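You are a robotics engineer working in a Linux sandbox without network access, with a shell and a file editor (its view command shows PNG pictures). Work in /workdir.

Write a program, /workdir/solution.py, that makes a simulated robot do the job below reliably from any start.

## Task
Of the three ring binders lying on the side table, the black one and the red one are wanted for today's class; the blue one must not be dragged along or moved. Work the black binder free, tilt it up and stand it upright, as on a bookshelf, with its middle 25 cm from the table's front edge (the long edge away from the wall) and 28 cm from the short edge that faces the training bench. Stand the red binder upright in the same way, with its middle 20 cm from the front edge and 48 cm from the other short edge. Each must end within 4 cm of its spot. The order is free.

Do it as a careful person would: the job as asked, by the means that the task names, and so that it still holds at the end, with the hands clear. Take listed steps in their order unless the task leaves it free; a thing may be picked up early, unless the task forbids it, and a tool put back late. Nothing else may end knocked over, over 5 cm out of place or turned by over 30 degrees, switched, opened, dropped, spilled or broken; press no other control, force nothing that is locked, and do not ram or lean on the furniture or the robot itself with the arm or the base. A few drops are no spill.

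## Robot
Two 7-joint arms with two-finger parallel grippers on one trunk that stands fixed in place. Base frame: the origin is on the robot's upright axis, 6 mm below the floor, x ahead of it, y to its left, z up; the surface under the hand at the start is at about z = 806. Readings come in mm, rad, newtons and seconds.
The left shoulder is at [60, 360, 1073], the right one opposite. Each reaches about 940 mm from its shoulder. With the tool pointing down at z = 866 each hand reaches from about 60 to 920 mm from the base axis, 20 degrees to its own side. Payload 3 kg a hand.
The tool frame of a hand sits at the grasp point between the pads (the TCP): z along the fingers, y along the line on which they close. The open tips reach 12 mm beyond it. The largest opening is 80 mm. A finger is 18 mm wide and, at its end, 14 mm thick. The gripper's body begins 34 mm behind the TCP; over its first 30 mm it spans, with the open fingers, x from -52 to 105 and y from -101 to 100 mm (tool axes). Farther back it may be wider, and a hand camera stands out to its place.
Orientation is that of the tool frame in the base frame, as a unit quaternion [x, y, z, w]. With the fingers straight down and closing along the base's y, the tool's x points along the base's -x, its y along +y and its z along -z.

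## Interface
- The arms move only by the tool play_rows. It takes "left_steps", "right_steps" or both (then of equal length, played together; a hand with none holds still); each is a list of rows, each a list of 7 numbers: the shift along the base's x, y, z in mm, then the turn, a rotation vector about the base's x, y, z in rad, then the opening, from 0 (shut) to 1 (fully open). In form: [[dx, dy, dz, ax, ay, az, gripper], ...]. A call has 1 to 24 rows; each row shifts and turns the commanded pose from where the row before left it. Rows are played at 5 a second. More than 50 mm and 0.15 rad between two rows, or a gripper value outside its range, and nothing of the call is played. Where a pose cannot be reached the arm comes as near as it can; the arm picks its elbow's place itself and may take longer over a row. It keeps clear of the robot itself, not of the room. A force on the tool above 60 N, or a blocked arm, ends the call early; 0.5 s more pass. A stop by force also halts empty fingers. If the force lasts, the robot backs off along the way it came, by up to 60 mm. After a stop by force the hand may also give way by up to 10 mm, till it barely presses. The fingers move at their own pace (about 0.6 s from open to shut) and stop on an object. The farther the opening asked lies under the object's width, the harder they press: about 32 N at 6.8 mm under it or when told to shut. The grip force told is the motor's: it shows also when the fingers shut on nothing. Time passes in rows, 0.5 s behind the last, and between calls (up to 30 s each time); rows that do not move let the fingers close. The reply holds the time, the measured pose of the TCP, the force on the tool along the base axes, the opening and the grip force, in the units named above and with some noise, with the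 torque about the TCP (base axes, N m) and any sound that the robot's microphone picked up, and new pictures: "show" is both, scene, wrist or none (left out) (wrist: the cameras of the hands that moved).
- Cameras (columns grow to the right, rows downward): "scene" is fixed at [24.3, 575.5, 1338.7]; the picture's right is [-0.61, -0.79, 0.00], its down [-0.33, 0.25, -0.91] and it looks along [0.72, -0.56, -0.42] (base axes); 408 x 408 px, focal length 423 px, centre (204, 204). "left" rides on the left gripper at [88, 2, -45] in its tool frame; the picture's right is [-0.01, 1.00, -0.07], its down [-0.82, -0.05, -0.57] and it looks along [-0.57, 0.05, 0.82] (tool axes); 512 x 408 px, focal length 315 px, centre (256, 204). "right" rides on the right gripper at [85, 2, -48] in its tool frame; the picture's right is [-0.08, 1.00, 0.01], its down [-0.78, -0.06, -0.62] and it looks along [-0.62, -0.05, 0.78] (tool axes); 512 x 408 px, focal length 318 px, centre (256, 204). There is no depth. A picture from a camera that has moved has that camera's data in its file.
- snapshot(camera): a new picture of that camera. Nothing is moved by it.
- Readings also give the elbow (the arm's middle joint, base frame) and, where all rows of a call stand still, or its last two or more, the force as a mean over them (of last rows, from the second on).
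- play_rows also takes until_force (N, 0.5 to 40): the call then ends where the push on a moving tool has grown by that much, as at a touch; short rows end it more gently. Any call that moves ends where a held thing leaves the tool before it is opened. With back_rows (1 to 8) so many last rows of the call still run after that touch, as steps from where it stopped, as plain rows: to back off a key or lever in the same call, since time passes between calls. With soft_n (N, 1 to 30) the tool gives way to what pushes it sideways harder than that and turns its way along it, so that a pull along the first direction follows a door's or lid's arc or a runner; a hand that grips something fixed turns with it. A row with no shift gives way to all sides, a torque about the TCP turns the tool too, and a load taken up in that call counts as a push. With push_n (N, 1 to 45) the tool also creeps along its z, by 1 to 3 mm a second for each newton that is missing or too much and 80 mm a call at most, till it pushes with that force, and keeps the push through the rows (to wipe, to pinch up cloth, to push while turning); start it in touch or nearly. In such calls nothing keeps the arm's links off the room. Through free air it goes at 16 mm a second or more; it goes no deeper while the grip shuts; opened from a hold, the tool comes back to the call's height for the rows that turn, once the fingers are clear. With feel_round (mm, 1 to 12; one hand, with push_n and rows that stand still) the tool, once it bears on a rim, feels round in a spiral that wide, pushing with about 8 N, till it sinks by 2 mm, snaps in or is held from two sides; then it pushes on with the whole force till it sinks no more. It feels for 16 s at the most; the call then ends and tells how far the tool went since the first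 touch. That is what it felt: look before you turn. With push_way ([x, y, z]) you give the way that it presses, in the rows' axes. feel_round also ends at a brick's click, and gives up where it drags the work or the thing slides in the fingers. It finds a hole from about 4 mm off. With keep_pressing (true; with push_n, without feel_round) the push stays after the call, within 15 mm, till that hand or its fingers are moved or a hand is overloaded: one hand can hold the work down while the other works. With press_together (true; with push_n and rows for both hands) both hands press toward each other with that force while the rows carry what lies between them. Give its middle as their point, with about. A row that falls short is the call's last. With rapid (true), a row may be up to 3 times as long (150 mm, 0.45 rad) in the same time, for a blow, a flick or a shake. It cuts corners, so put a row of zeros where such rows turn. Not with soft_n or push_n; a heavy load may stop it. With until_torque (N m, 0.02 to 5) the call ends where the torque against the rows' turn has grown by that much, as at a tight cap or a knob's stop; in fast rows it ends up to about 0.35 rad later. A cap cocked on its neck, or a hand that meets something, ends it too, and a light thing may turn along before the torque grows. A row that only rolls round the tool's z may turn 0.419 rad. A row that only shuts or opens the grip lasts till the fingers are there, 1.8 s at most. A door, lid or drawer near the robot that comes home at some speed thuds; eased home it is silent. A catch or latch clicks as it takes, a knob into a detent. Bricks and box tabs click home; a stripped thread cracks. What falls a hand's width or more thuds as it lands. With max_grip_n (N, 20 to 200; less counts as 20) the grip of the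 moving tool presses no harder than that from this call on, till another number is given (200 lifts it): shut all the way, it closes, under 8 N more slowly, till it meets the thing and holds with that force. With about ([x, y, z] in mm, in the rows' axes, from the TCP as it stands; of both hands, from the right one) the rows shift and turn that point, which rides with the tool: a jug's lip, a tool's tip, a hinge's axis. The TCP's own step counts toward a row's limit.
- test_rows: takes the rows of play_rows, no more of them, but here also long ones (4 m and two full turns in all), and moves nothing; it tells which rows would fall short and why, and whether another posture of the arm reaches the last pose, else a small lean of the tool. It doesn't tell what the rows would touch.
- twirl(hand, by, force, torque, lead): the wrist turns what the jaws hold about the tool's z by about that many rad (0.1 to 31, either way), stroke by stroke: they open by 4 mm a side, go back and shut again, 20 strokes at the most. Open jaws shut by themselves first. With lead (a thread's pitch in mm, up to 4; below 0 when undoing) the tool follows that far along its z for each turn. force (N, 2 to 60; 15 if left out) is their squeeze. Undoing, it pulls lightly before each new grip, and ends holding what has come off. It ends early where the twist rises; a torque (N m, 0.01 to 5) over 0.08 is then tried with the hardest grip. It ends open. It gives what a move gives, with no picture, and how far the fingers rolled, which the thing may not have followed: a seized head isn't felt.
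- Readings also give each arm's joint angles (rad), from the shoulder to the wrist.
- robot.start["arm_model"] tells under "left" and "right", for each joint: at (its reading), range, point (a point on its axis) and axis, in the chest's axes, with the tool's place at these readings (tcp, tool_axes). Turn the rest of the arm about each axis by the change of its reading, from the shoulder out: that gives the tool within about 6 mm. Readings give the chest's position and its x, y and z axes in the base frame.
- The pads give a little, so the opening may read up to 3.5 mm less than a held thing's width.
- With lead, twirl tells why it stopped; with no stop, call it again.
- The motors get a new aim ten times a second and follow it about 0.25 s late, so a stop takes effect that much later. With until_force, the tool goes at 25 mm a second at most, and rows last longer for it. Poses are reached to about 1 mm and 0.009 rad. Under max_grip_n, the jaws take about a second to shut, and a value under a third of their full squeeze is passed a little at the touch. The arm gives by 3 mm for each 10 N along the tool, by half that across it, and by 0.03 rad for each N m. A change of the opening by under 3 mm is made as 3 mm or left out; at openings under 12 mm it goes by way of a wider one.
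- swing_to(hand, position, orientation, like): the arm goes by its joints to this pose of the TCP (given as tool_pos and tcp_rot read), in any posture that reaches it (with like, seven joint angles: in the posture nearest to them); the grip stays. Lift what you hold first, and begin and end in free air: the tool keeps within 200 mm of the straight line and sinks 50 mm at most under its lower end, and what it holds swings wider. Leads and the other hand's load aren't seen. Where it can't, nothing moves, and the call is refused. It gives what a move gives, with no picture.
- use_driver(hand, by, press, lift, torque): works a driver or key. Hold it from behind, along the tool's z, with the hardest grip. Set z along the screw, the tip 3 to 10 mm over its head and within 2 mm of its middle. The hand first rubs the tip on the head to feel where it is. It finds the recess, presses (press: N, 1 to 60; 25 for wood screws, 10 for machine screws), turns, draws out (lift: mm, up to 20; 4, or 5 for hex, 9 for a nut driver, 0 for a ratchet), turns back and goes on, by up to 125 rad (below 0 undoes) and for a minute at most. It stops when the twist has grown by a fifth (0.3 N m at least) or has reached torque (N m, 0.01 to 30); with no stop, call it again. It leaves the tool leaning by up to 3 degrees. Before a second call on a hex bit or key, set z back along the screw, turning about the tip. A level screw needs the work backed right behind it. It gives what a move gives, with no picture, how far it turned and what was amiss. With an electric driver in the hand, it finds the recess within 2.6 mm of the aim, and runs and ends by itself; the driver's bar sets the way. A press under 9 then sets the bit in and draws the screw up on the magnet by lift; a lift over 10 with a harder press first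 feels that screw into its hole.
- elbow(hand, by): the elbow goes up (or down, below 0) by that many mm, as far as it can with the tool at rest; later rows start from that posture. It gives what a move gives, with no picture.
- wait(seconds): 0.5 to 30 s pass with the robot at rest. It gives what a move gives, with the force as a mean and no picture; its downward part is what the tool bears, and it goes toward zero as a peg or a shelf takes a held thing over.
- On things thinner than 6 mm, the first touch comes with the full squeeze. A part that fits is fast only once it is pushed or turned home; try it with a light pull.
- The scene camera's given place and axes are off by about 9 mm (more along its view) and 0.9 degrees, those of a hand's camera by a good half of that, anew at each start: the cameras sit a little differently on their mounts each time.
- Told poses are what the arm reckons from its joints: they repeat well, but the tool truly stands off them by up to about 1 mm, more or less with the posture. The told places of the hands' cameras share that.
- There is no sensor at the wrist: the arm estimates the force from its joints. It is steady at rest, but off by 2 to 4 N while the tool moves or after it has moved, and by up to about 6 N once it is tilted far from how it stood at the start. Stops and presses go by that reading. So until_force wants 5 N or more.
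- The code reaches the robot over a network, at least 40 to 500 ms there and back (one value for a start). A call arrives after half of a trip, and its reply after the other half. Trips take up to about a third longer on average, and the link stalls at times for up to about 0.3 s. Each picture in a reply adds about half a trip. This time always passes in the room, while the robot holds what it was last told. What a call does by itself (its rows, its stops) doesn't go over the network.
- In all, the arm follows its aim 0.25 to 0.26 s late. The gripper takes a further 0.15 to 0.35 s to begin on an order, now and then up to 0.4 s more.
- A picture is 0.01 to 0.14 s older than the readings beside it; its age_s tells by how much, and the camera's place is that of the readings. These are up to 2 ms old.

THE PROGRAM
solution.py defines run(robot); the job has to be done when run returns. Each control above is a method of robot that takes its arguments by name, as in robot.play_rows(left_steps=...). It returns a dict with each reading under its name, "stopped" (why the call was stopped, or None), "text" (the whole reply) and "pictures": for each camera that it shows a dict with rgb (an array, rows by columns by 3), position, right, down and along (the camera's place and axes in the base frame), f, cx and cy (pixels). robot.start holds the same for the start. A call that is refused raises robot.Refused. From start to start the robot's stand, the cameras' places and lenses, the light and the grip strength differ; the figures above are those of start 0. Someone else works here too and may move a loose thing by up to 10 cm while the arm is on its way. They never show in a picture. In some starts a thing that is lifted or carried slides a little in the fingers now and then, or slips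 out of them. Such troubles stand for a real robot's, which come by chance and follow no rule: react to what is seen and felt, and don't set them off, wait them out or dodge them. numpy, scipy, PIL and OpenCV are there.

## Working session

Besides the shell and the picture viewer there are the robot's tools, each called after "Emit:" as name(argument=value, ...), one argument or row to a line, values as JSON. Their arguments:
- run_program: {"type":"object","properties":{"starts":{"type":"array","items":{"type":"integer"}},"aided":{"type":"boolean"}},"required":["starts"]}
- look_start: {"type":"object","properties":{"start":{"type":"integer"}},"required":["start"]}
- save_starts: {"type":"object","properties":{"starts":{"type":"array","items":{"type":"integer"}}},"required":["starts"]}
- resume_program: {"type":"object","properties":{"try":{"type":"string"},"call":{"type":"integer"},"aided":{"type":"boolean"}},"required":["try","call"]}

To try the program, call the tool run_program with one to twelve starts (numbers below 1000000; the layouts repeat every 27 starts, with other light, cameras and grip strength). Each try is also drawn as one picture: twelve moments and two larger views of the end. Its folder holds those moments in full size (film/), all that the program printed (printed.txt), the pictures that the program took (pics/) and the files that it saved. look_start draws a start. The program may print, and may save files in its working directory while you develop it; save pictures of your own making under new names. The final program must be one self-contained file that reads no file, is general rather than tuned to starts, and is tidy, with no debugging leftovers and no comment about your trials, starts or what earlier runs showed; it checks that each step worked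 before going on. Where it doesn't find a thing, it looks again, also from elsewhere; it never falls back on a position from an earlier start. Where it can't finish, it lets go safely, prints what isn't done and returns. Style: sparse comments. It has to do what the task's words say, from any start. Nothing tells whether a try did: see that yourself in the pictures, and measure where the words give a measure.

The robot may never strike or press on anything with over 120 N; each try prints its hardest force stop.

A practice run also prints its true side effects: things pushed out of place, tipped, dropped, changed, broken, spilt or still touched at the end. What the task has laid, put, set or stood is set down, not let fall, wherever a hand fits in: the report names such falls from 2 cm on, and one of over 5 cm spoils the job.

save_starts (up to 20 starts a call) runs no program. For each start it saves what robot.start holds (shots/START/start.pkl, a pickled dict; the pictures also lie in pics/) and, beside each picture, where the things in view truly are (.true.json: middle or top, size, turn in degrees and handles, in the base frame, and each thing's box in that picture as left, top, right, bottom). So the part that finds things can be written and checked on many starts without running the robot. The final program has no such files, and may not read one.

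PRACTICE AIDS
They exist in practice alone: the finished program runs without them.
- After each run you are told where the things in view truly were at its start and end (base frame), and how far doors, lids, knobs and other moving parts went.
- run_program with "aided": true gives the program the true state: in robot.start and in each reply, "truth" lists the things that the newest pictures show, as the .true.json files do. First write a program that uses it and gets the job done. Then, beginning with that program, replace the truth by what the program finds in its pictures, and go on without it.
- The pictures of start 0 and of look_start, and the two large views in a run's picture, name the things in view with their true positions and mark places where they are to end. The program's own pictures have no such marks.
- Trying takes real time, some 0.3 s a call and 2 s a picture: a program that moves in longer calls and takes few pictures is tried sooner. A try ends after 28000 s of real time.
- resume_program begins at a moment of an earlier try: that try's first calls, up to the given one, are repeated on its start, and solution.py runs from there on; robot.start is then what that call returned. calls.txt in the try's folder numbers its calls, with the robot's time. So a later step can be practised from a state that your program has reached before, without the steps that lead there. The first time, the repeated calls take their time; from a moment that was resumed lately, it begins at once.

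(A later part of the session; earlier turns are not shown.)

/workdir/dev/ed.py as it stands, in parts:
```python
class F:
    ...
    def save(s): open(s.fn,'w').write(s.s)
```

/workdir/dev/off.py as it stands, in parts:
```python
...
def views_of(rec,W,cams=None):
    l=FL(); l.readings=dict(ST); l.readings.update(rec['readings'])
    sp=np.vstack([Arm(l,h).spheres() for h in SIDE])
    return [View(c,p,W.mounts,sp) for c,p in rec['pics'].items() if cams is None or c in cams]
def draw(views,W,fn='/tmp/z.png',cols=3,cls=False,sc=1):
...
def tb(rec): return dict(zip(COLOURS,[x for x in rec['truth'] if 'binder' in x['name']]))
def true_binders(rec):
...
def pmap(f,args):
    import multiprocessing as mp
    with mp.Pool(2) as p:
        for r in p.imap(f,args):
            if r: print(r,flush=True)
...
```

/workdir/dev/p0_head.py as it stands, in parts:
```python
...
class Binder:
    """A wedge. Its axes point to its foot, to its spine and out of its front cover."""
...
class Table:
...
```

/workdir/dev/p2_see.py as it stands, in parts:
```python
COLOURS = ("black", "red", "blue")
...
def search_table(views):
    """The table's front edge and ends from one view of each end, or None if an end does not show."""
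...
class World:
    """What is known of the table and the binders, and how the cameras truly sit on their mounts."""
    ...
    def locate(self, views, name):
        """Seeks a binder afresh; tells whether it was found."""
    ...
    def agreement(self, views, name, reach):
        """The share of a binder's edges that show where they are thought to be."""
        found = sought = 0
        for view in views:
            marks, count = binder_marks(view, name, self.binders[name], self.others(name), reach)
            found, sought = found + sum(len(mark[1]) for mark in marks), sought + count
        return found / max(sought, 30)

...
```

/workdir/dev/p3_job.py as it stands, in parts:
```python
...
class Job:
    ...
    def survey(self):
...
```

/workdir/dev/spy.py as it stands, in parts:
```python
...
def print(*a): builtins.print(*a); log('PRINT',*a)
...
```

```bash
cd /workdir/dev && cat p3_job.py; cat mk.sh spy.py ev.py off.py ed.py
```

```text
# Viewpoints of the left camera: its place, what it looks at, the hand's turn. The right one mirrors them.
VIEWS = {
    "end": ((550, 590, 1300), (690, 640, 800), 0.0),
    "outer end": ((480, 680, 1400), (680, 760, 800), 0.2),
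    "flank": ((620, 520, 1250), (650, 80, 850), -1.2),
    "front": ((300, 170, 1220), (620, 60, 850), 0.0),
    "park": ((370, 470, 1330), (700, 170, 880), -0.5),
    "high": ((440, 190, 1420), (720, 200, 880), 0.0),
    "aside": ((520, 600, 1400), (750, 280, 880), -0.8),
}
MIRROR_Y = 50.0

# Per hand: the side of the binder that its camera is on (1: the spine's), and its lean toward
# the binder's open edge, which adds reach once the spine faces the robot.
GRIPS = {"right": (-1, np.radians(15)), "left": (1, np.radians(5))}
GRIP_DEPTH = 21.0
LEVEL_POSTURE = {"right": [0.5, 0.3, 0.45, 2.4, -1.8, 1.5, 1.2], "left": [0.6, 0.3, 0.3, 2.6, -2.3, 1.4, 1.6]}
HOOK_POSTURE = [0.2, 0.6, 0.0, 1.0, 0.0, 2.0, -2.4]
ENTRY_PITCH = np.radians(14)
TILT_FREE = np.radians(40)
CLEARANCE = 22.0
TOLERANCE = 33.0


class Hold:
    """How a hand takes a binder by its top end, across the covers."""

    def __init__(self, binder, hand):
        camera_side, lean = GRIPS[hand]
        self.upper = -1 if binder.axes[2, 2] < -0.5 else 1
        fingers, closing = np.array([np.cos(lean), -np.sin(lean), 0]), Z * camera_side * self.upper
        self.tool = np.column_stack([np.cross(closing, fingers), closing, fingers])
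        self.end = binder.size * [-0.5, 0, TAPER / 4]
        self.width = binder.size[2] * (1 - TAPER / 2)

    def pose(self, binder, depth=GRIP_DEPTH):
        return binder.centre + binder.axes @ (self.end + X * depth), binder.axes @ self.tool

    def slanted(self, binder, depth, gap, pitch):
        """The pose with the upper fingertip that far in from the end and that far off the cover."""
        turn = rot(Y * pitch * self.upper)
        tip = self.end + X * depth + Z * self.upper * (self.width / 2 + gap)
        tcp = tip - turn @ (self.tool[:, 2] * TIP + Z * self.upper * OPENING / 2)
        return binder.centre + binder.axes @ tcp, binder.axes @ turn @ self.tool

    def entry(self, binder):
        """The jaws barely clear the covers, so one fingertip lands first and the other swings in."""
        steps = ((-25, 7, ENTRY_PITCH), (10, 7, ENTRY_PITCH), (10, 0.5, ENTRY_PITCH), (10, 0.5, 0))
        return [self.slanted(binder, *step) for step in steps] + [self.pose(binder, 0), self.pose(binder)]


def tilted(binder, angle):
    """The binder with its top end raised about its foot."""
    upper = np.sign(binder.axes[2, 2])
    return binder.turned(rot(binder.axes[:, 1] * angle * upper), binder.at([0.5, 0, -0.45 * upper]))


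def at_height(binder, bottom):
    return binder.moved(Z * (bottom - binder.bottom))


def between(a, b, part, turn_part):
    return replace(a, centre=a.centre + (b.centre - a.centre) * part, axes=blend(a.axes, b.axes, turn_part))


def room(binder, others):
    """The gap between a standing binder's foot and the nearest of the others."""
    outline = binder.at([[0.4, across, cover] for across in np.linspace(-0.5, 0.5, 30) for cover in (-0.45, 0.5)])
    return min(other.distance(outline).min() for other in others)


class Job:
    def __init__(self, robot):
        self.link = Link(robot)
        self.arms = {hand: Arm(self.link, hand) for hand in SIDE}
        self.world = World()
        self.seen = set()

    def other_arm(self, arm):
        return self.arms["left" if arm.hand == "right" else "right"]

    def pictures(self, *cameras):
        spheres = np.vstack([arm.spheres() for arm in self.arms.values()])
        return [View(camera, self.link.call("snapshot", camera=camera)["pictures"][camera], self.world.mounts, spheres)
                for camera in cameras]

    def view_pose(self, arm, view):
        eye, target, turn = VIEWS[view]
        eye, target = (np.multiply(point, [1, arm.side, 1]) + Y * MIRROR_Y for point in (eye, target))
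        return arm.aimed(eye, target, rot(Z * turn * arm.side) @ DOWN)

    def look_from(self, view):
        for arm in self.arms.values():
            if not arm.is_at(*self.view_pose(arm, view)):
                arm.follow([self.view_pose(arm, view)], step=45)
        return self.pictures("left", "right")

    def park(self, arm):
        position, tool = self.view_pose(arm, "park")
        if arm.is_at(position, tool):
            return
        clear = max([binder.top for binder in self.world.binders.values()] + [1050]) + 70
        if arm.position[2] < clear:
            arm.follow([arm.nearer(level(arm.position) + Z * clear, arm.tool)], step=25)
        arm.swing(position, tool, arm.chain.rest)
        if arm.opening < 1:
            arm.grip(1.0)

    def survey(self):
        world = self.world
        for end, *others in (("end", "flank", "front"), ("outer end", "aside", "high"), ("end", "flank", "park")):
            views = self.look_from(end)
            world.table = search_table({view.camera: view for view in views})
            if world.table is not None:
                views += self.pictures("scene")
                for view in others:
                    views += self.look_from(view)
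                if world.survey(views):
                    self.seen = set(COLOURS)
                    return
        raise Setback("the table's ends or the three binders were not found")

    def look_over(self):
        """Clears the hands away and finds the binders again."""
        self.seen = set()
        for arm in self.arms.values():
            self.park(arm)
        views = self.pictures("scene")
        for view in ("park", "high", "aside"):
            views += self.look_from(view)
            for name in COLOURS:
                if name not in self.seen and (self.world.track(views, name) or self.world.locate(views, name)):
                    self.seen.add(name)
            if self.seen >= set(SPOTS):
                break
        for arm in self.arms.values():
            self.park(arm)

    def confirm(self, name, arm):
        if self.world.has_moved(self.pictures("scene", self.other_arm(arm).hand), name):
            raise Setback(f"the {name} binder has moved")

    def touch(self, name, arm, place):
        """Sets the shut fingers on a lying binder's cover, and corrects its height by that."""
        binder = self.world.binders[name]
        point, normal = binder.on_cover(place), binder.cover_normal
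        arm.opening = 0.0
        arm.travel([(point + Z * 170, DOWN), (point + Z * 35, DOWN)], step=40)
        for _ in range(3):
            felt = arm.feel(point + Z * (TIP - 16) - arm.position)
            error = (arm.position - Z * TIP - point) @ normal
            if not felt or error < 10:
                break
        if not felt or abs(error) > 12:
            raise Setback(f"the {name} binder's cover was not felt where it was seen")
        self.world.binders[name] = binder.moved(normal * error)

    def pull_needed(self, name):
        """How far the binder has to come forward for a finger to fit under its end."""
        table, others = self.world.table, self.world.others(name)
        for pull in np.arange(0, 400, 4.0):
            binder = self.world.binders[name].moved(-table.inward * pull)
            finger = np.array([binder.at([-0.5, 0, 0]) + binder.axes @ [depth, aside, 0] - Z * (binder.size[2] / 2 + 15)
                               for depth in (0, GRIP_DEPTH + TIP) for aside in (-30, 0, 30)])
            if table.depth(finger).max() < -9 and all(other.distance(finger).min() > 9 for other in others):
                return pull
        raise Setback(f"the {name} binder lies too far back")

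    def hook_pose(self, name):
        """An arm and its pose with the open fingers hanging behind the binder's far end, or None."""
        binder = self.world.binders[name]
        ahead, up = binder.axes[:, 0], binder.cover_normal
        frame = np.column_stack([ahead, np.cross(up, ahead), up])
        crowded = any(other.standing for other in self.world.others(name))
        for lean in np.radians(np.arange(10, 46, 3)):
            tool = frame @ rot(-Y * lean) @ rot(Z * np.pi) @ DOWN
            position = binder.on_cover(0.5) + ahead * (12 + 15 * np.tan(lean)) - up * 15 - tool @ [-9, 0, TIP]
            for hand in [SPOTS[name][0]] if crowded else SIDE:
                if all(self.arms[hand].chain.reaches(position + Z * lift, tool) for lift in (0, 35)):
                    return self.arms[hand], position, tool
        return None

    def work_free(self, name):
        """Draws a lying binder toward the robot till its top end hangs free."""
        pull = -self.world.table.inward * (self.pull_needed(name) + 9)
        hook = self.hook_pose(name)
        if hook:
            arm, position, tool = hook
            self.park(self.other_arm(arm))
            arm.swing(*arm.nearer(position + Z * 130 - X * 40, tool), HOOK_POSTURE)
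            arm.go(position + Z * 35, tool, step=25)
            self.confirm(name, arm)
            if arm.feel(-Z * 35, force=10):
                arm.go(arm.position + Z * 4)
            arm.feel(pull + unit(pull) * 12, force=30, step=5)
            arm.follow([(arm.position - unit(pull) * 6, tool), (arm.position + Z * 45, tool)], step=15)
        else:
            arm = self.arms[SPOTS[name][0]]
            self.park(self.other_arm(arm))
            self.touch(name, arm, -0.2)
            arm.play([[0] * 7] * 4 + [[*map(float, pull / 20), 0, 0, 0, 0]] * 20, push_n=22)
            arm.go(arm.position + Z * 40)

    def take(self, name, arm, hold):
        binder = self.world.binders[name]
        if binder.standing:
            poses = [hold.pose(binder, -90)] + hold.entry(binder)
            sideways = binder.axes[:, 1] * np.sign((arm.chain.shoulder - binder.centre) @ binder.axes[:, 1])
            poses = [arm.nearer(*pose, sideways * 80) for pose in poses]
            arm.swing(*arm.nearer(poses[0][0] + Z * 30, poses[0][1]), arm.chain.rest)
        else:
            self.touch(name, arm, 0.03)
            binder = self.world.binders[name]
            arm.opening = 1.0
            arm.travel([(arm.position + Z * 40, DOWN), (arm.position + Z * 220 - X * 90, DOWN)])
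            poses = [hold.slanted(binder, -30, 60, np.radians(22))] + hold.entry(binder)
            arm.swing(*hold.slanted(binder, -5, 170, np.radians(32)), LEVEL_POSTURE[arm.hand])
        self.confirm(name, arm)
        arm.travel(poses[:2], step=25)
        self.confirm(name, arm)
        try:
            if arm.follow(poses[2:], step=5, turn=0.05, until_force=25) or not arm.is_at(*poses[-1]):
                raise Setback(f"the fingers did not get round the {name} binder")
            arm.grip(0.0)
            if abs(arm.reading("width") - hold.width) > 8:
                raise Setback(f"the fingers missed the {name} binder")
            self.confirm(name, arm)
        except Setback:
            self.let_go(arm)
            raise

    def let_go(self, arm):
        arm.grip(1.0)
        back, across = -arm.tool[:, 2], arm.tool[:, 0]
        across = across * np.sign((arm.chain.shoulder - arm.position) @ across)
        arm.follow([arm.nearer(arm.position + back * way, arm.tool, across * 70) for way in (20, 40, 60)], step=12)

    def goal(self, name, hold):
        """The binder on its spot, shifted a little if it would brush against another one."""
        table, others = self.world.table, self.world.others(name)
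        binder = replace(self.world.binders[name], centre=table.spot(name), axes=upright(-table.inward * hold.upper))
        binder = at_height(binder, table.height)

        def cost(shift):
            return max(0, 28 - room(binder.moved(table.along * shift), others)) ** 2 + 0.4 * shift ** 2

        return binder.moved(table.along * min(np.arange(-26, 27, 2.0), key=cost))

    def route(self, name, arm, hold):
        """The binder's poses: tilted up on its foot, then carried upright to just above its spot."""
        table, binder, others = self.world.table, self.world.binders[name], self.world.others(name)
        goal = self.goal(name, hold)

        def reachable(pose, bottom, most):
            pose = at_height(pose, bottom)
            position, tool = hold.pose(pose)
            return pose.moved(arm.nearer(position, tool, -table.inward * most)[0] - position)

        stood, away = binder, table.along * arm.side * 15
        if not binder.standing:
            stood = replace(tilted(binder, np.pi / 2), axes=upright(unit(level(binder.axes[:, 1]))))
            stood = stood.moved(away * 2 - table.inward * max(0, table.depth(stood.centre) - 170))
        carry = [between(stood, goal, part, min(1, 2 * part)) for part in np.linspace(0, 1, 13)]
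        height = CLEARANCE + max([table.height] + [
            other.top for other in others if min(room(at_height(pose, table.height), [other]) for pose in carry) < 10])
        if height > table.height + 200:
            raise Setback(f"the {name} binder's way is blocked")
        carry = [reachable(pose, height, 150) for pose in carry]
        hover = reachable(goal, table.height + CLEARANCE, 22)

        tilt = []
        if not binder.standing:
            lift = Z * max(height - tilted(binder, TILT_FREE).bottom - 8, 0)
            tilt = [tilted(binder, TILT_FREE * k).moved(lift * k ** 2 + away * k) for k in np.linspace(0, 1, 8)]
            tilt += [reachable(between(tilt[-1], carry[0], k, k), height, 60) for k in np.linspace(0, 1, 9)[1:-1]]
        return tilt, carry + [at_height(carry[-1], hover.bottom), hover]

    def stand(self, name):
        arm = self.arms[SPOTS[name][0]]
        hold = Hold(self.world.binders[name], arm.hand)
        self.route(name, arm, hold)
        self.park(self.other_arm(arm))
        self.take(name, arm, hold)
        tilt, carry = self.route(name, arm, hold)
        stopped = arm.follow([hold.pose(pose) for pose in tilt[1:] + carry], step=30)
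        if not arm.holding:
            self.let_go(arm)
            raise Setback(f"the {name} binder slipped out")
        reached = np.argmin([np.linalg.norm(hold.pose(pose)[0] - arm.position) for pose in tilt + carry])
        if reached < len(tilt):
            arm.follow([hold.pose(pose) for pose in tilt[reached::-1]], step=20)
        else:
            pose = (tilt + carry)[reached]
            arm.feel(-Z * (pose.bottom - self.world.table.height + 25), force=9, step=2.5)
            arm.rest()
            self.world.binders[name] = pose.moved(arm.position - hold.pose(pose)[0])
        self.let_go(arm)
        if stopped:
            raise Setback(f"the {name} binder was held up on its way: {stopped}")

    def placed(self, name):
        if name not in self.seen:
            return False
        binder, table = self.world.binders[name], self.world.table
        return (binder.standing and binder.bottom < table.height + 15
                and np.linalg.norm(level(binder.centre - table.spot(name))) < TOLERANCE)

    def workable(self, name):
        if name not in self.seen:
            return False
        binder = self.world.binders[name]
        above = [binder.on_cover(along, across) + Z * 30 for along, across in product((-0.4, 0, 0.4), repeat=2)]
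        if any(other.distance(np.array(above)).min() == 0 for other in self.world.others(name)):
            return False
        return binder.standing or (binder.lying and binder.axes[:, 0] @ self.world.table.inward > 0.6)

    def work(self):
        self.survey()
        turns = {name: 9 for name in SPOTS}
        while todo := [name for name in SPOTS if turns[name] and self.workable(name) and not self.placed(name)]:
            name = todo[0]
            turns[name] -= 1
            try:
                if self.world.binders[name].lying and self.pull_needed(name):
                    self.work_free(name)
                else:
                    self.stand(name)
            except Setback as setback:
                print(f"Looking again: {setback}.")
            self.look_over()


def run(robot):
    job = Job(robot)
    try:
        job.work()
    except Setback as setback:
        print(f"Stopping: {setback}.")
    for name in SPOTS:
        print(f"The {name} binder stands on its spot." if job.placed(name)
              else f"Not done: the {name} binder is not seen standing on its spot.")
cd /workdir/dev; cat p0_head.py p1_arm.py p2_see.py p3_job.py spy.py > ../solution.py; python3 -m py_compile ../solution.py


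import pickle, sys, builtins, time
DBG=[]
np.set_printoptions(precision=2,suppress=True,linewidth=200)
_log=open('log.txt','w')
def log(*a): builtins.print(*a,file=_log,flush=True)
def print(*a): builtins.print(*a); log('PRINT',*a)
_looks=[]; _truth={}
def _where():
    f=sys._getframe(2); names=[]
    while f and f.f_code.co_name!='run': names.append(f.f_code.co_name); f=f.f_back
    return '/'.join([n for n in names[::-1] if n not in('play','follow','travel','work','<listcomp>','w')][-3:])
_call=Link.call
def call(s,control,**a):
    r=_call(s,control,**a)
    h=a.get('hand') or ('left' if 'left_steps' in a else 'right' if 'right_steps' in a else None)
    if h and control!='test_rows':
        log('  ',r['t'],h[0],_where(),r[h+'_tool_pos'],'f',r[h+'_wrist_force'],'w',r[h+'_width'],r[h+'_grip_force'],'q',np.array(r[h+'_joint angles']),(r['stopped'] or '')[:110])
        for l in r['text'].split('\n'):
            if any(w in l for w in('sound','short','thud','heard','reach')): log('      !',l[:200])
    return r
Link.call=call
_pictures=Job.pictures
def pictures(s,*cams):
    rec={'tag':_where(),'pics':{},'truth':[]}
    c0=s.link.call
    def c(control,**a):
        r=c0(control,**a); rec['pics'][a['camera']]=r['pictures'][a['camera']]
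        if len(r.get('truth') or [])>len(rec['truth']): rec['truth']=r['truth']
        return r
    s.link.call=c; v=_pictures(s,*cams); del s.link.call
    W=s.world
    rec['readings']={k:v for k,v in s.link.readings.items() if k!='pictures'}
    rec['world']=(dict(W.mounts),W.size,W.table and dict(vars(W.table)),{n:dict(vars(b)) for n,b in W.binders.items() if b})
    _looks.append(rec)
    b=[x for x in rec['truth'] if 'binder' in x['name']]
    log('LOOK',len(_looks)-1,rec['tag'],cams,s.link.readings['t'],[(x['centre'],x.get('yaw'),x.get('tilt')) for x in b])
    return v
Job.pictures=pictures
def _wrap(m):
    o=getattr(World,m)
    def w(s,views,name):
        DBG.clear(); a0=s.agreement(views,name,7) if s.binders.get(name) else 0
        r=o(s,views,name); b=s.binders.get(name)
        log('SEE',m,name,r,'%.2f'%a0,*(['-> %.2f'%s.agreement(views,name,7),b.centre.round(1),np.degrees(rotvec(b.axes)).round(1)] if b else []),[d[1] for d in DBG])
        return r
    setattr(World,m,w)
for _m in ('track','locate','has_moved'): _wrap(_m)
_touch=Job.touch
def touch(s,name,*a):
    b=s.world.binders[name]; _touch(s,name,*a); log('TOUCH',name,'%.1f'%(s.world.binders[name].centre-b.centre)[2],'size',b.size.round(1))
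Job.touch=touch
_work=Job.work
def work(s):
    try: _work(s)
    finally:
        pickle.dump(_looks,open('looks.pkl','wb'))
        W=s.world
        if W.table: log('END',*[np.r_[W.table.spot(n)[:2],W.binders[n].centre[:2]].round(1).tolist() for n in SPOTS if W.binders.get(n)])
Job.work=work
import sys,glob,json,re,numpy as np
G=json.load(open('/workdir/dev/goals.json'))
for p in sys.argv[1:]:
  for d in sorted(glob.glob(f'/workdir/runs/{p}_start*'),key=lambda d:int(d.split('start')[-1])):
    s=int(d.split('start')[-1]); t=open(d+'/log.txt').read(); o=[s]
    m=re.search(r'^END (\[.*?\]) (\[.*?\])',t,re.M)
    if m:
        for e,(a,b) in zip(m.groups(),((-120,-470),(-170,270))):
            e=np.array(json.loads(e)); g=G.get(str(s%27))
            if g:
                y=np.radians(g[3]-180); R=np.array([[np.cos(y),-np.sin(y)],[np.sin(y),np.cos(y)]]); err=(e[2:]-g[:2])@R-[a,b]
            else: err=e[2:]-e[:2]; o.append('~')
            o.append('%2.0f(%3.0f,%3.0f)'%(np.linalg.norm(err),*err))
    o.append('touch '+','.join(re.findall(r'^TOUCH \w+ (\S+)',t,re.M)))
    ag=[float(x) for x in re.findall(r'^SEE (?:track|locate) \w+ True \S+ -> (\S+)',t,re.M)]
    hm=[float(x) for x in re.findall(r'^SEE has_moved \w+ False \S+ -> (\S+)',t,re.M)]
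    o.append('ag %.2f hm %.2f'%(min(ag+[1]),min(hm+[1])))
    o.append('pulls %d'%len(re.findall('work_free/swing',t)))
    o+=re.findall(r'^SEE (locate \w+ False)',t,re.M)
    o+=[x[:70] for x in re.findall(r'^PRINT (.*)',t,re.M) if 'stands on' not in x]
    o+=sorted(set(x[:60] for x in re.findall(r'^      ! (.*)',t,re.M)))
    print(*o)
import pickle,sys,time,glob
DBG=[]
from PIL import Image
for f in ('p0_head.py','p1_arm.py','p2_see.py'): exec(compile(open('/workdir/dev/'+f).read(),f,'exec'))
np.set_printoptions(precision=1,suppress=True,linewidth=200)
ST=pickle.load(open('/workdir/shots/0/start.pkl','rb'))
class FL: pass
def views_of(rec,W,cams=None):
    l=FL(); l.readings=dict(ST); l.readings.update(rec['readings'])
    sp=np.vstack([Arm(l,h).spheres() for h in SIDE])
    return [View(c,p,W.mounts,sp) for c,p in rec['pics'].items() if cams is None or c in cams]
def draw(views,W,fn='/tmp/z.png',cols=3,cls=False,sc=1):
    ims=[]
    for v in views:
        im=np.clip(v.rgb*190,0,255).astype(np.uint8).copy()
        if cls: im=(np.dstack([v.colour['red'],v.colour['black'],v.colour['blue']])*200).astype(np.uint8).copy()
        im[~v.free]=im[~v.free]//2+np.array([60,0,60],np.uint8)
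        for n,b in W.binders.items():
            p=v.project(b.corners)[0]; fr=facing(b.corners,v.eye)
            for a,c,f1,f2 in EDGES:
                if fr[f1] or fr[f2]: cv2.line(im,tuple(np.rint(p[a]).astype(int).tolist()),tuple(np.rint(p[c]).astype(int).tolist()),(0,255,0) if 3 not in(f1,f2) else (0,255,255),1)
            for m in binder_marks(v,n,b,W.others(n),5)[0]:
                for q in m[2]: cv2.circle(im,tuple(np.rint(q).astype(int).tolist()),1,(255,255,0),-1)
        if W.table:
            P=np.vstack([np.linspace([0,0],[0,1],200),np.linspace([0,0],[400,0],50),np.linspace([0,1],[400,1],50)])
            for q in v.project(W.table.at(P))[0]: cv2.circle(im,tuple(np.rint(q).astype(int).tolist()),0,(255,0,255),-1)
        o=np.zeros((408,512,3),np.uint8); o[:,:im.shape[1]]=im; ims.append(o)
    while len(ims)%cols: ims.append(ims[0]*0)
    im=Image.fromarray(np.vstack([np.hstack(ims[i:i+cols]) for i in range(0,len(ims),cols)]))
    im.resize((int(im.width*sc),int(im.height*sc)),Image.LANCZOS).save(fn)
def tb(rec): return dict(zip(COLOURS,[x for x in rec['truth'] if 'binder' in x['name']]))
def true_binders(rec):
    out={}
    T=tb(rec)
    for n,k in T.items():
        Tt,Wd,H=k['size']
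        if k.get('tilt',0)>60:
            a=np.arcsin(min(1,(k['foot_top_z'][1]-k['foot_top_z'][0]-Tt)/Wd))
            out[n]=Binder(np.array(k['centre'],float),rot(Z*np.radians(k['yaw']-90))@rot(X*a),np.array([H,Wd,Tt]))
        else: out[n]=Binder(np.array(k['centre'],float),upright(rot(Z*np.radians(k['yaw']-90))[:,0]),np.array([H,Wd,Tt]))
    return out
def true_table(L):
    for r in L:
        for x in r['truth']:
            if 'table top' in x['name']:
                yaw=wrap(np.radians(x['yaw']-180)); R=rot(Z*yaw); c=np.array(x['top'])
                return Table(c[2],yaw,c@R[:,0]-375,c@R[:,1]-750,c@R[:,1]+750)
def pmap(f,args):
    import multiprocessing as mp
    with mp.Pool(2) as p:
        for r in p.imap(f,args):
            if r: print(r,flush=True)
def D(a):
    import os
    return a if os.path.isdir(a) else sorted(glob.glob(f'/workdir/runs/*_start{a}'))[-1]
class F:
    def __init__(s,fn): s.fn=fn; s.s=open(fn).read()
    def rep(s,a,b,n=1):
        assert s.s.count(a)==n,(a,s.s.count(a)); s.s=s.s.replace(a,b); return s
    def between(s,a,b,new):
        i=s.s.index(a); j=s.s.index(b,i) if b else len(s.s); s.s=s.s[:i]+new+s.s[j:]; return s
    def save(s): open(s.fn,'w').write(s.s)
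```

```bash
cd /workdir && nproc; head -60 runs/016_start112/log.txt | cut -c1-260; cat dev/lk.py; cat dev/fine.py; ls runs | tail -30
```

```text
2
   3.7 l survey/look_from [620.0, 653.1, 1235.7] f [1.5, -0.6, 2.0] w 80.1 0.1 q [-0.27  0.48 -0.24  0.96 -0.09  1.9  -0.46] 
   5.8 r survey/look_from [626.6, -549.7, 1229.0] f [2.1, -1.6, 0.2] w 80.1 0.0 q [-0.16  0.34 -0.14  1.18 -0.1   1.86 -0.27] 
LOOK 0 survey/look_from ('left', 'right') 5.8 [([658.0, -129.0, 908.0], 85.0, 90), ([675.0, 56.0, 831.0], 85.0, 90), ([649.0, -234.0, 831.0], 85.0, 90)]
LOOK 1 survey ('scene',) 5.8 [([658.0, -129.0, 908.0], 85.0, 90), ([675.0, 56.0, 831.0], 85.0, 90), ([649.0, -234.0, 831.0], 85.0, 90)]
   10.9 l survey/look_from [642.6, 481.1, 1229.5] f [2.3, -0.2, -0.1] w 80.1 0.1 q [-0.31  0.26  0.01  1.31  0.28  1.76 -1.59] 
   14.1 r survey/look_from [640.3, -369.3, 1229.1] f [1.6, -0.4, -1.6] w 80.1 0.0 q [-0.17  0.16  0.06  1.46  0.28  1.66 -1.43] 
LOOK 2 survey/look_from ('left', 'right') 14.1 [([658.0, -129.0, 908.0], 85.0, 90), ([675.0, 56.0, 831.0], 85.0, 90), ([649.0, -234.0, 831.0], 85.0, 90)]
   17.1 l survey/look_from [389.5, 209.2, 1191.5] f [0.2, -1.2, 0.8] w 80.1 0.2 q [-0.21 -0.86  0.41  2.49  0.51  1.3  -0.11] 
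   19.8 r survey/look_from [398.2, -99.7, 1188.7] f [0.0, -0.8, 0.4] w 80.1 0.0 q [-0.06 -0.68  0.54  2.37  0.49  1.18  0.15] 
LOOK 3 survey/look_from ('left', 'right') 19.8 [([658.0, -129.0, 908.0], 85.0, 90), ([675.0, 56.0, 831.0], 85.0, 90), ([649.0, -234.0, 831.0], 85.0, 90)]
SEE locate black True 0.00 -> 0.73 [ 657.7 -128.9  907.5] [ 6.2 -0.7 -4.7] ['83,83,36,35', '76,75,29']
SEE locate red True 0.00 -> 0.80 [673.6  56.3 834. ] [ 2.3 -0.1 -5.4] ['79,60,58,31', '79,58,44']
SEE locate blue True 0.00 -> 0.64 [ 647.3 -234.   839.6] [  8.1 179.8   0.2] ['75,67,63,44', '64,64,54']
   33.2 l work_free/park/swing [447.1, 470.2, 1305.7] f [0.9, -1.9, -0.4] w 80.1 0.0 q [ 0.02 -0.5  -0.31  1.97  0.12  1.59 -0.84] 
   37.9 r work_free/swing [795.3, -147.5, 1075.9] f [1.0, 0.0, 0.4] w 80.1 0.2 q [ 0.14  0.61  0.2   1.24 -0.11  1.11 -2.72] 
   39.6 r work_free/go [834.1, -147.8, 981.2] f [2.2, 1.7, 0.7] w 80.1 0.1 q [ 0.15  0.83  0.18  1.12 -0.14  1.01 -2.72] 
LOOK 4 work_free/confirm ('scene', 'left') 39.6 [([658.0, -129.0, 908.0], 85.0, 90), ([675.0, 56.0, 831.0], 85.0, 90), ([649.0, -234.0, 831.0], 85.0, 90)]
SEE locate black True 0.72 -> 0.87 [ 656.8 -141.3  905.2] [ 4.6 -0.7 -5.1] ['91,91,69,41', '86,86,50']
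SEE has_moved black True 0.72 -> 0.87 [ 656.8 -141.3  905.2] [ 4.6 -0.7 -5.1] ['91,91,69,41', '86,86,50']
PRINT Looking again: the black binder has moved.
   42.7 r look_over/park [821.2, -151.4, 1120.5] f [0.8, 0.1, 0.9] w 80.1 0.0 q [ 0.15  0.74  0.21  0.91 -0.13  1.3  -2.73] 
   46.3 r look_over/park/swing [451.3, -359.7, 1304.8] f [0.6, -0.9, -0.6] w 80.1 0.0 q [ 0.05 -0.55 -0.13  2.04  0.18  1.54 -0.64] 
LOOK 5 look_over ('scene',) 46.3 [([658.0, -129.0, 908.0], 85.0, 90), ([675.0, 56.0, 831.0], 85.0, 90), ([649.0, -234.0, 831.0], 85.0, 90)]
LOOK 6 look_over/look_from ('left', 'right') 46.3 [([658.0, -129.0, 908.0], 85.0, 90), ([675.0, 56.0, 831.0], 85.0, 90), ([649.0, -234.0, 831.0], 85.0, 90)]
SEE track black True 0.76 -> 0.77 [ 656.2 -129.3  910.9] [ 4.8 -0.3 -5. ] []
SEE track red False 0.68 -> 0.68 [673.5  56.5 834.2] [ 2.3 -0.1 -5.3] []
SEE locate red True 0.68 -> 0.69 [673.   57.  834.5] [ 2.3 -0.1 -5.1] ['83,69,69,60', '68,67,65']
SEE track blue False 0.56 -> 0.56 [ 647.1 -233.6  839.9] [  8.1 179.8   0.1] []
SEE locate blue True 0.56 -> 0.51 [ 645.9 -238.1  840.1] [  7.3 179.8   0.1] ['75,72,72,61', '50,50,50']
   53.5 r work_free/swing [795.4, -147.8, 1077.2] f [2.0, -0.7, 0.2] w 80.1 0.2 q [ 0.17  0.61  0.15  1.24 -0.08  1.11 -2.73] 
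   55.2 r work_free/go [833.9, -147.5, 982.0] f [0.3, -1.8, -0.1] w 80.1 0.0 q [ 0.17  0.82  0.15  1.12 -0.11  1.   -2.74] 
LOOK 7 work_free/confirm ('scene', 'left') 55.2 [([658.0, -129.0, 908.0], 85.0, 90), ([675.0, 56.0, 831.0], 85.0, 90), ([649.0, -234.0, 831.0], 85.0, 90)]
SEE locate black True 0.71 -> 0.88 [ 657.2 -141.6  904.9] [ 4.5 -0.7 -5.5] ['92,92,91,66', '87,87,86']
SEE has_moved black True 0.71 -> 0.88 [ 657.2 -141.6  904.9] [ 4.5 -0.7 -5.5] ['92,92,91,66', '87,87,86']
PRINT Looking again: the black binder has moved.
   58.3 r look_over/park [822.1, -151.6, 1120.2] f [1.3, -0.2, 1.2] w 80.1 0.0 q [ 0.17  0.74  0.17  0.91 -0.11  1.3  -2.75] 
   61.9 r look_over/park/swing [451.8, -359.2, 1304.2] f [1.7, -0.1, 1.4] w 80.1 0.0 q [ 0.04 -0.55 -0.11  2.05  0.19  1.54 -0.65] 
LOOK 8 look_over ('scene',) 61.9 [([658.0, -129.0, 908.0], 85.0, 90), ([675.0, 56.0, 831.0], 85.0, 90), ([649.0, -234.0, 831.0], 85.0, 90)]
LOOK 9 look_over/look_from ('left', 'right') 61.9 [([658.0, -129.0, 908.0], 85.0, 90), ([675.0, 56.0, 831.0], 85.0, 90), ([649.0, -234.0, 831.0], 85.0, 90)]
SEE track black True 0.76 -> 0.77 [ 656.3 -129.4  910.9] [ 4.9 -0.4 -5. ] []
SEE track red False 0.69 -> 0.69 [673.   57.  834.5] [ 2.3 -0.1 -5.1] []
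SEE locate red True 0.69 -> 0.69 [673.   56.9 834.4] [ 2.3 -0.1 -5.2] ['84,73,71,58', '68,67,65']
SEE track blue False 0.51 -> 0.51 [ 645.9 -238.1  840.1] [  7.3 179.8   0.1] []
SEE locate blue True 0.51 -> 0.64 [ 642.9 -235.2  841.5] [  7.7 173.2   9.7] ['71,71,61,61', '59,52,50']
   69.1 r work_free/swing [795.0, -148.0, 1076.9] f [1.4, -0.8, 1.4] w 80.1 0.0 q [ 0.16  0.6   0.17  1.25 -0.09  1.1  -2.73] 
   70.7 r work_free/go [834.6, -147.8, 983.6] f [1.2, -1.0, 1.1] w 80.1 0.1 q [ 0.17  0.83  0.15  1.1  -0.12  1.02 -2.73] 
LOOK 10 work_free/confirm ('scene', 'left') 70.7 [([658.0, -129.0, 908.0], 85.0, 90), ([675.0, 56.0, 831.0], 85.0, 90), ([649.0, -234.0, 831.0], 85.0, 90)]
SEE locate black True 0.71 -> 0.88 [ 657.4 -141.2  905.3] [ 4.6 -0.6 -5.5] ['91,91,80,67', '87,86,86']
SEE has_moved black True 0.71 -> 0.88 [ 657.4 -141.2  905.3] [ 4.6 -0.6 -5.5] ['91,91,80,67', '87,86,86']
PRINT Looking again: the black binder has moved.
   74.0 r look_over/park [821.8, -151.5, 1118.8] f [1.8, -0.8, 0.3] w 80.1 0.0 q [ 0.17  0.75  0.18  0.9  -0.12  1.31 -2.73] 
   77.6 r look_over/park/swing [452.1, -359.6, 1303.9] f [2.6, -1.1, 0.7] w 80.1 0.0 q [ 0.05 -0.55 -0.12  2.05  0.18  1.54 -0.65] 
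LOOK 11 look_over ('scene',) 77.6 [([658.0, -129.0, 908.0], 85.0, 90), ([675.0, 56.0, 831.0], 85.0, 90), ([649.0, -234.0, 831.0], 85.0, 90)]
LOOK 12 look_over/look_from ('left', 'right') 77.6 [([658.0, -129.0, 908.0], 85.0, 90), ([675.0, 56.0, 831.0], 85.0, 90), ([649.0, -234.0, 831.0], 85.0, 90)]
SEE track black False 0.77 -> 0.77 [ 657.4 -141.2  905.3] [ 4.6 -0.6 -5.5] []
SEE locate black True 0.77 -> 0.77 [ 656.1 -129.   910.6] [ 4.8 -0.4 -4.9] ['82,77,77,51', '76,76,76']
SEE track red False 0.68 -> 0.68 [673.   56.9 834.4] [ 2.3 -0.1 -5.2] []
SEE locate red True 0.68 -> 0.67 [671.   41.1 835.7] [ 2.3 -0.1 -5.2] ['84,72,69,59', '69,68,68']
SEE track blue False 0.62 -> 0.62 [ 642.9 -235.2  841.5] [  7.7 173.2   9.7] []
SEE locate blue True 0.62 -> 0.63 [ 642.9 -235.1  841.3] [  7.8 173.2   9.7] ['74,72,69,61', '60,59,51']
import sys,pickle,numpy as np
from PIL import Image, ImageDraw
# lk.py cols scale run:index:cam ...
cols=int(sys.argv[1]); sc=float(sys.argv[2]); ims=[]
for a in sys.argv[3:]:
    r,i,cs=a.split(':'); L=pickle.load(open(f'/workdir/runs/{r}/looks.pkl','rb'))
    for j in i.split(','):
      for c in cs:
        c={'l':'left','r':'right','s':'scene'}[c]
        if c in L[int(j)]['pics']:
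            im=Image.fromarray(L[int(j)]['pics'][c]['rgb']); ImageDraw.Draw(im).text((3,3),f"{r} {j} {L[int(j)]['tag']} {c}",fill=(255,255,0)); ims.append(im)
o=Image.new('RGB',(512*cols,408*-(-len(ims)//cols)))
for k,i in enumerate(ims): o.paste(i,(k%cols*512,k//cols*408))
o.resize((int(o.width*sc),int(o.height*sc)),Image.LANCZOS).save('/tmp/z.png')

_play=Arm.play
def play(s,rows,**o):
    if not (s.hand=='left' and s.holding and len(rows)>3 and not o): return _play(s,rows,**o)
    for i in range(0,len(rows),3):
        st=_play(s,rows[i:i+3],show='scene')
        b=[x for x in s.link.readings['truth'] if 'binder' in x['name']]
        log('        T',[(x['centre'],x.get('yaw'),x.get('tilt'),x['foot_top_z']) for x in b if x['centre'][1]>0])
        if st: log(s.link.readings['text'][:600]); return st
Arm.play=play
012_start52
013_start53
013_start54
013_start55
013_start56
013_start57
013_start58
013_start59
013_start60
013_start61
013_start62
013_start63
013_start64
014_start1
014_start12
014_start37
015_start108
015_start109
015_start110
015_start111
015_start112
015_start113
015_start114
015_start115
015_start116
015_start117
015_start118
015_start119
016_start111
016_start112
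```

```bash
cd /workdir/dev && cat > t2.py <<'E'
import sys
exec(open('off.py').read())
def world_of(rec):
    W=World(); m,s,t,b=rec['world']; W.mounts.update(m); W.size=s; W.table=Table(**t); W.binders={n:Binder(**x) for n,x in b.items()}; return W
if __name__=='__main__':
    L=pickle.load(open('/workdir/runs/016_start112/looks.pkl','rb'))
    W=world_of(L[4]); v=views_of(L[4],W)
    draw(v,W,'/tmp/a.png',cols=2,sc=1.6)
    W.locate(v,'black'); draw(v,W,'/tmp/b.png',cols=2,sc=1.6)
    a,b=Image.open('/tmp/a.png'),Image.open('/tmp/b.png'); o=Image.new('RGB',(a.width,a.height*2)); o.paste(a,(0,0)); o.paste(b,(0,a.height)); o.save('/tmp/z.png')
    print(W.size,[x['size'] for x in tb(L[4]).values()],W.mounts)
E
python3 t2.py
```

```text
[316.3 286.2  75.4] [[78.0, 285.0, 318.0], [78.0, 285.0, 318.0], [78.0, 285.0, 318.0]] {'left': array([-2.8, -1.7, -6.4, -0. ,  0. ,  0. ]), 'right': array([3.3, 4.4, 5. , 0. , 0. , 0. ]), 'scene': array([-1.2, -0.7, -0. , -0. ,  0. , -0. ])}
```

View /tmp/z.png

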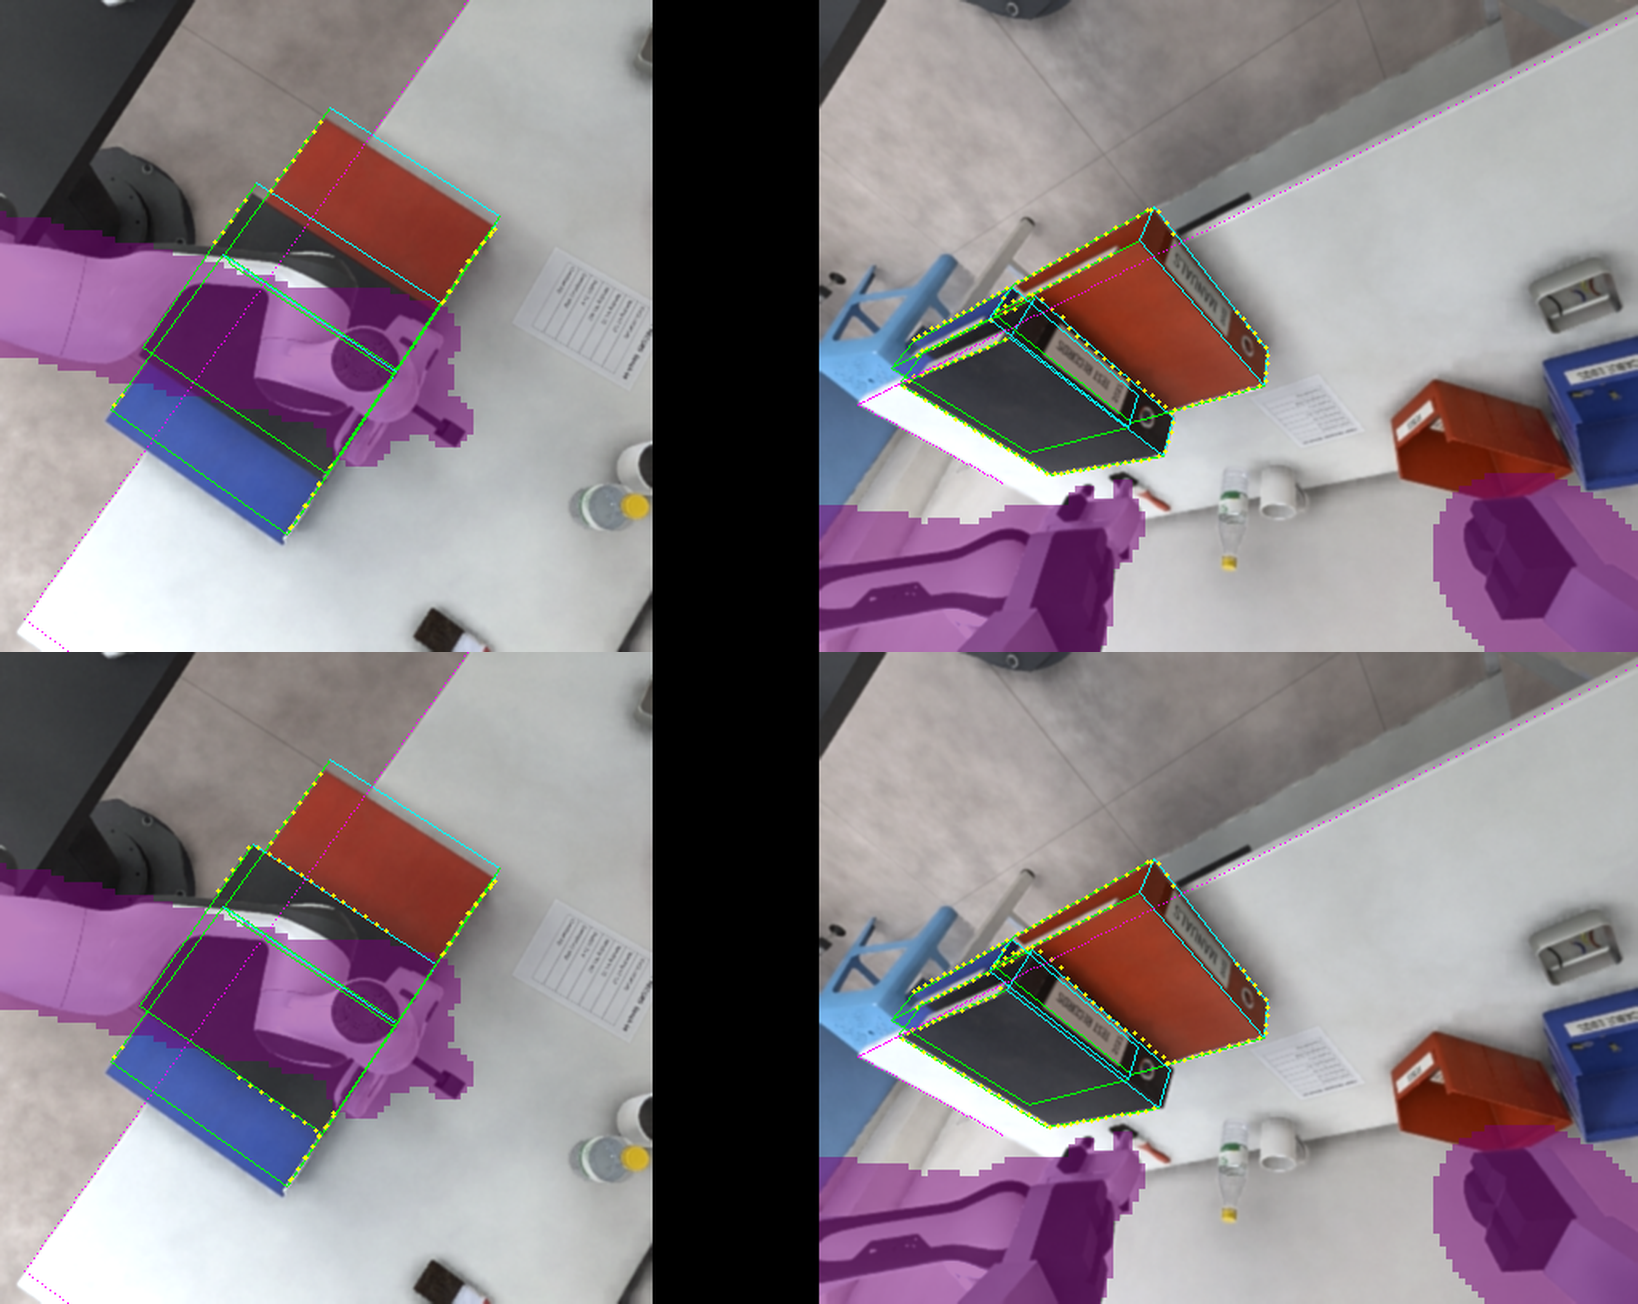

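```bash
cd /workdir/dev && cat t1.py && cat > t3.py <<'E'
import sys
exec(open('off.py').read())
def one(d):
    L=pickle.load(open(d+'/looks.pkl','rb'))
    return d,[(r['tag'],list(r['pics'])) for r in L[:6]]
for d in ('/workdir/runs/013_start53','/workdir/runs/010_start27','/workdir/runs/015_start108'):
    try: print(one(d))
    except Exception as e: print(e)
E
python3 t3.py; ls ../runs | grep -E '^01[0-2]' | tr '\n' ' '
```

```text
from off import *
def f(a):
    d=D(a); DBG.clear()
    L=pickle.load(open(d+'/looks.pkl','rb')); W=World(); t0=time.time()
    V=views_of(L[0],W)+views_of(L[1],W,('left','right'))+views_of(L[2],W,('left','right'))
    W.table=search_table({v.camera:v for v in V[:3] if v.camera!='scene'})
    if W.table is None: return a+' no table '+str(DBG)
    ok=W.survey(V); T=true_binders(L[0]); tt=true_table(L); I=lambda v:np.round(v).astype(int)
    dbg=' '.join(str(x[0])[:4]+':'+str(x[1]) for x in DBG[:2]+DBG[3::2])
    if not ok:
        W.binders={n:b for n,b in W.binders.items() if b}; W.binders['red']=T['red']; draw(V,W,cols=4,sc=.8); return a+' FAIL '+dbg+str(W.table)+str(T['red'].bottom)
    pickle.dump((W.mounts,W.size,vars(W.table),{n:vars(b) for n,b in W.binders.items()}),open('/tmp/w_'+d.split('/')[-1]+'.pkl','wb'))
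    if len(sys.argv)==2: draw(V[2:],W,cols=5,sc=.7); draw(V[2:],World(),fn='/tmp/z1.png',cols=5,sc=.7,cls=True); a1,a2=Image.open('/tmp/z.png'),Image.open('/tmp/z1.png'); Image.fromarray(np.vstack([a1,a2])).save('/tmp/z.png')
    return ' '.join(map(str,[a,'%.0fs'%(time.time()-t0),'spots',*([I(W.table.spot(n)-tt.spot(n)) for n in SPOTS] if tt else ''),'len %.0f'%(W.table.left-W.table.right),'sz',I(W.size-T['red'].size),
      *[f"{I(W.binders[n].at([-.5,0,.5])-T[n].at([-.5,0,.5]))}{I(np.degrees(rotvec(W.binders[n].axes@T[n].axes.T)))} {W.agreement(V,n,5):.2f}" for n in COLOURS[:2]],I(W.binders['blue'].centre-T['blue'].centre),'%.1f'%(W.binders['blue'].axes[:,1]@T['blue'].axes[:,1]),dbg]))
pmap(f,sys.argv[1:])
('/workdir/runs/013_start53', [('ends', ['left', 'right', 'scene']), ('flank', ['left', 'right', 'scene']), ('front', ['left', 'right', 'scene']), ('park', ['left', 'right', 'scene'])])
('/workdir/runs/010_start27', [('ends', ['left', 'right', 'scene']), ('flank', ['left', 'right', 'scene']), ('front', ['left', 'right', 'scene']), ('park', ['left', 'right', 'scene'])])
('/workdir/runs/015_start108', [('survey/look_from', ['left', 'right']), ('survey', ['scene']), ('survey/look_from', ['left', 'right']), ('survey/look_from', ['left', 'right']), ('work_free/confirm', ['scene', 'right']), ('look_over', ['scene'])])
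010_start27 010_start28 011_start29 011_start30 011_start31 011_start32 011_start33 011_start34 011_start35 011_start36 011_start37 011_start38 011_start39 011_start40 012_start41 012_start42 012_start43 012_start44 012_start45 012_start46 012_start47 012_start48 012_start49 012_start50 012_start51 012_start52 
```

```bash
cd /workdir/dev && cat > t3.py <<'E'
from off import *
def f(d):
    L=pickle.load(open(d+'/looks.pkl','rb')); W=World(); t0=time.time()
    if L[0]['tag']=='ends':
        V=views_of(L[0],W)+views_of(L[1],W,('left','right'))+views_of(L[2],W,('left','right')); P=views_of(L[3],W)
    else:
        V=sum([views_of(r,W) for r in L[:4]],[]); P=views_of(L[4],W)
    W.table=search_table({v.camera:v for v in V[:2]})
    ok=W.survey(V)
    if not ok: return d+' FAIL'
    T=true_binders(L[0]) if L[0]['truth'] else None
    I=lambda v:np.round(v).astype(int)
    return ' '.join(map(str,[d.split('/')[-1],'all',*['%.2f'%W.agreement(V,n,5) for n in COLOURS],'scene',*['%.2f'%W.agreement(V[2:3],n,5) for n in COLOURS],'park',*['%.2f'%W.agreement(P,n,5) for n in COLOURS],I(W.mounts['scene'][:3]),I(W.mounts['scene'][3:]*1000),
      *([I(W.binders[n].centre-T[n].centre) for n in COLOURS] if T else [])]))
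pmap(f,[d for a in sys.argv[1:] for d in sorted(glob.glob('/workdir/runs/'+a))])
E
time python3 t3.py '016*' '015*' '011*'
```

```text
016_start111 all 0.96 0.91 0.91 scene 0.99 1.00 0.98 park 0.88 1.00 0.99 [-2  3  5] [-15  -5   0] [-1  1  2] [-1  1  2] [-1  0  7]
016_start112 all 0.83 0.80 0.64 scene 0.45 0.45 0.26 park 0.70 0.68 0.45 [-1 -1 -1] [ 0  2 -1] [-1  0  2] [-1  0  3] [-2  0  3]
015_start108 all 0.86 0.79 0.93 scene 0.81 0.61 0.97 park 0.87 0.72 0.80 [2 0 0] [ 1 -3 -2]
015_start109 all 0.92 0.77 0.93 scene 0.75 0.73 0.85 park 0.84 0.71 0.82 [3 0 1] [ 6  2 -5]
015_start110 all 0.88 0.79 0.94 scene 0.91 0.63 1.00 park 0.93 0.72 0.93 [ -8  -1 -10] [ 4 -9  0]
015_start111 all 0.96 0.91 0.91 scene 0.99 1.00 0.95 park 0.88 0.91 0.99 [-2  3  5] [-16  -5   0]
015_start112 all 0.92 0.87 0.73 scene 0.94 0.78 0.61 park 0.86 0.87 0.72 [-1 -1  4] [9 8 0]
015_start113 all 0.93 0.93 0.92 scene 1.00 1.00 0.98 park 0.91 0.81 0.84 [-1 -4  4] [ 9 -1 -2]
015_start114 all 0.93 0.86 0.92 scene 0.85 0.85 0.77 park 0.92 0.86 0.93 [-4 -6  8] [-4 -1 11]
015_start115 all 0.84 0.88 0.77 scene 0.68 0.81 0.74 park 0.77 0.78 0.83 [-1  0 14] [0 1 5]
015_start116 all 0.94 0.82 0.91 scene 0.85 0.79 0.95 park 0.87 0.76 0.90 [ 0 -3  7] [-18   1   0]
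015_start117 all 0.89 0.81 0.94 scene 0.77 0.81 0.87 park 0.81 0.76 0.91 [-1 -3 -4] [  0 -22  -1]
015_start118 all 0.93 0.79 0.94 scene 0.91 0.72 0.94 park 0.78 0.58 0.88 [ 0  6 12] [-5  5 -4]
015_start119 all 0.86 0.91 0.81 scene 0.99 1.00 0.87 park 0.87 0.82 0.45 [0 3 6] [-7 -3 10]
011_start29 all 0.93 0.86 0.94 scene 1.00 0.90 1.00 park 0.95 0.68 0.86 [0 0 4] [ 3 -4 -6] [-1 -1  2] [1 0 3] [ 0 -1  3]
011_start30 all 0.95 0.91 0.94 scene 0.97 1.00 0.98 park 0.95 0.85 0.96 [-2 -5 -6] [ -3 -10 -11] [ 0  1 -1] [ 0  1 -1] [-1  1 -2]
011_start31 all 0.84 0.86 0.75 scene 0.70 0.75 0.57 park 0.82 0.77 0.68 [ 2  4 -2] [ -4  -3 -10] [-1  0  3] [-1 -1  4] [ 0  0 10]
011_start32 all 0.93 0.84 0.90 scene 1.00 0.77 0.93 park 0.95 0.74 0.96 [-4 -3 -8] [  6 -10 -20] [-1  0  6] [ 0 -1  7] [-1 -1 13]
011_start33 all 0.89 0.86 0.89 scene 0.88 0.92 0.71 park 0.89 0.89 0.78 [-4 -3  5] [  6  -9 -15] [-1  0  0] [0 0 1] [ 0 -1  6]
011_start34 all 0.90 0.88 0.81 scene 0.92 0.80 0.62 park 0.93 0.79 0.74 [-1 -4 -6] [3 0 8] [-1 -1  2] [0 0 2] [-1 -2  8]
011_start35 all 0.92 0.72 0.93 scene 0.85 0.64 1.00 park 0.90 0.68 0.98 [8 7 0] [-10   8   7] [-2 -1 -1] [-2 -1  0] [-2  0  0]
011_start36 all 0.86 0.90 0.95 scene 0.86 0.92 0.93 park 0.86 0.78 0.89 [-1 -3  1] [ 3 -5  6] [-2 -1  3] [-2 -2  4] [-2 -1  4]
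011_start37 all 0.93 0.83 0.93 scene 0.89 0.79 0.97 park 0.91 0.74 0.90 [-3 -3  8] [ 6 -3  0] [-2 -2  6] [-1  0  6] [-2 -2 11]
011_start38 all 0.93 0.93 0.82 scene 1.00 1.00 0.90 park 0.88 0.77 0.74 [ 0 -1  0] [ 2 -1  4] [-2  0  3] [-2  0  4] [-2  0  4]
011_start39 all 0.88 0.89 0.78 scene 0.76 0.90 0.58 park 0.84 0.74 0.62 [-2  1 11] [ 9  3 21] [-2  0  0] [-1 -1  1] [-1  0  1]
011_start40 all 0.88 0.90 0.72 scene 0.78 0.84 0.63 park 0.85 0.82 0.77 [ 0  0 11] [ 5 -4 -8] [-1 -1  3] [-1 -1  4] [-12  16   4]
real	4m18.203s
user	8m28.621s
sys	0m0.366s
```

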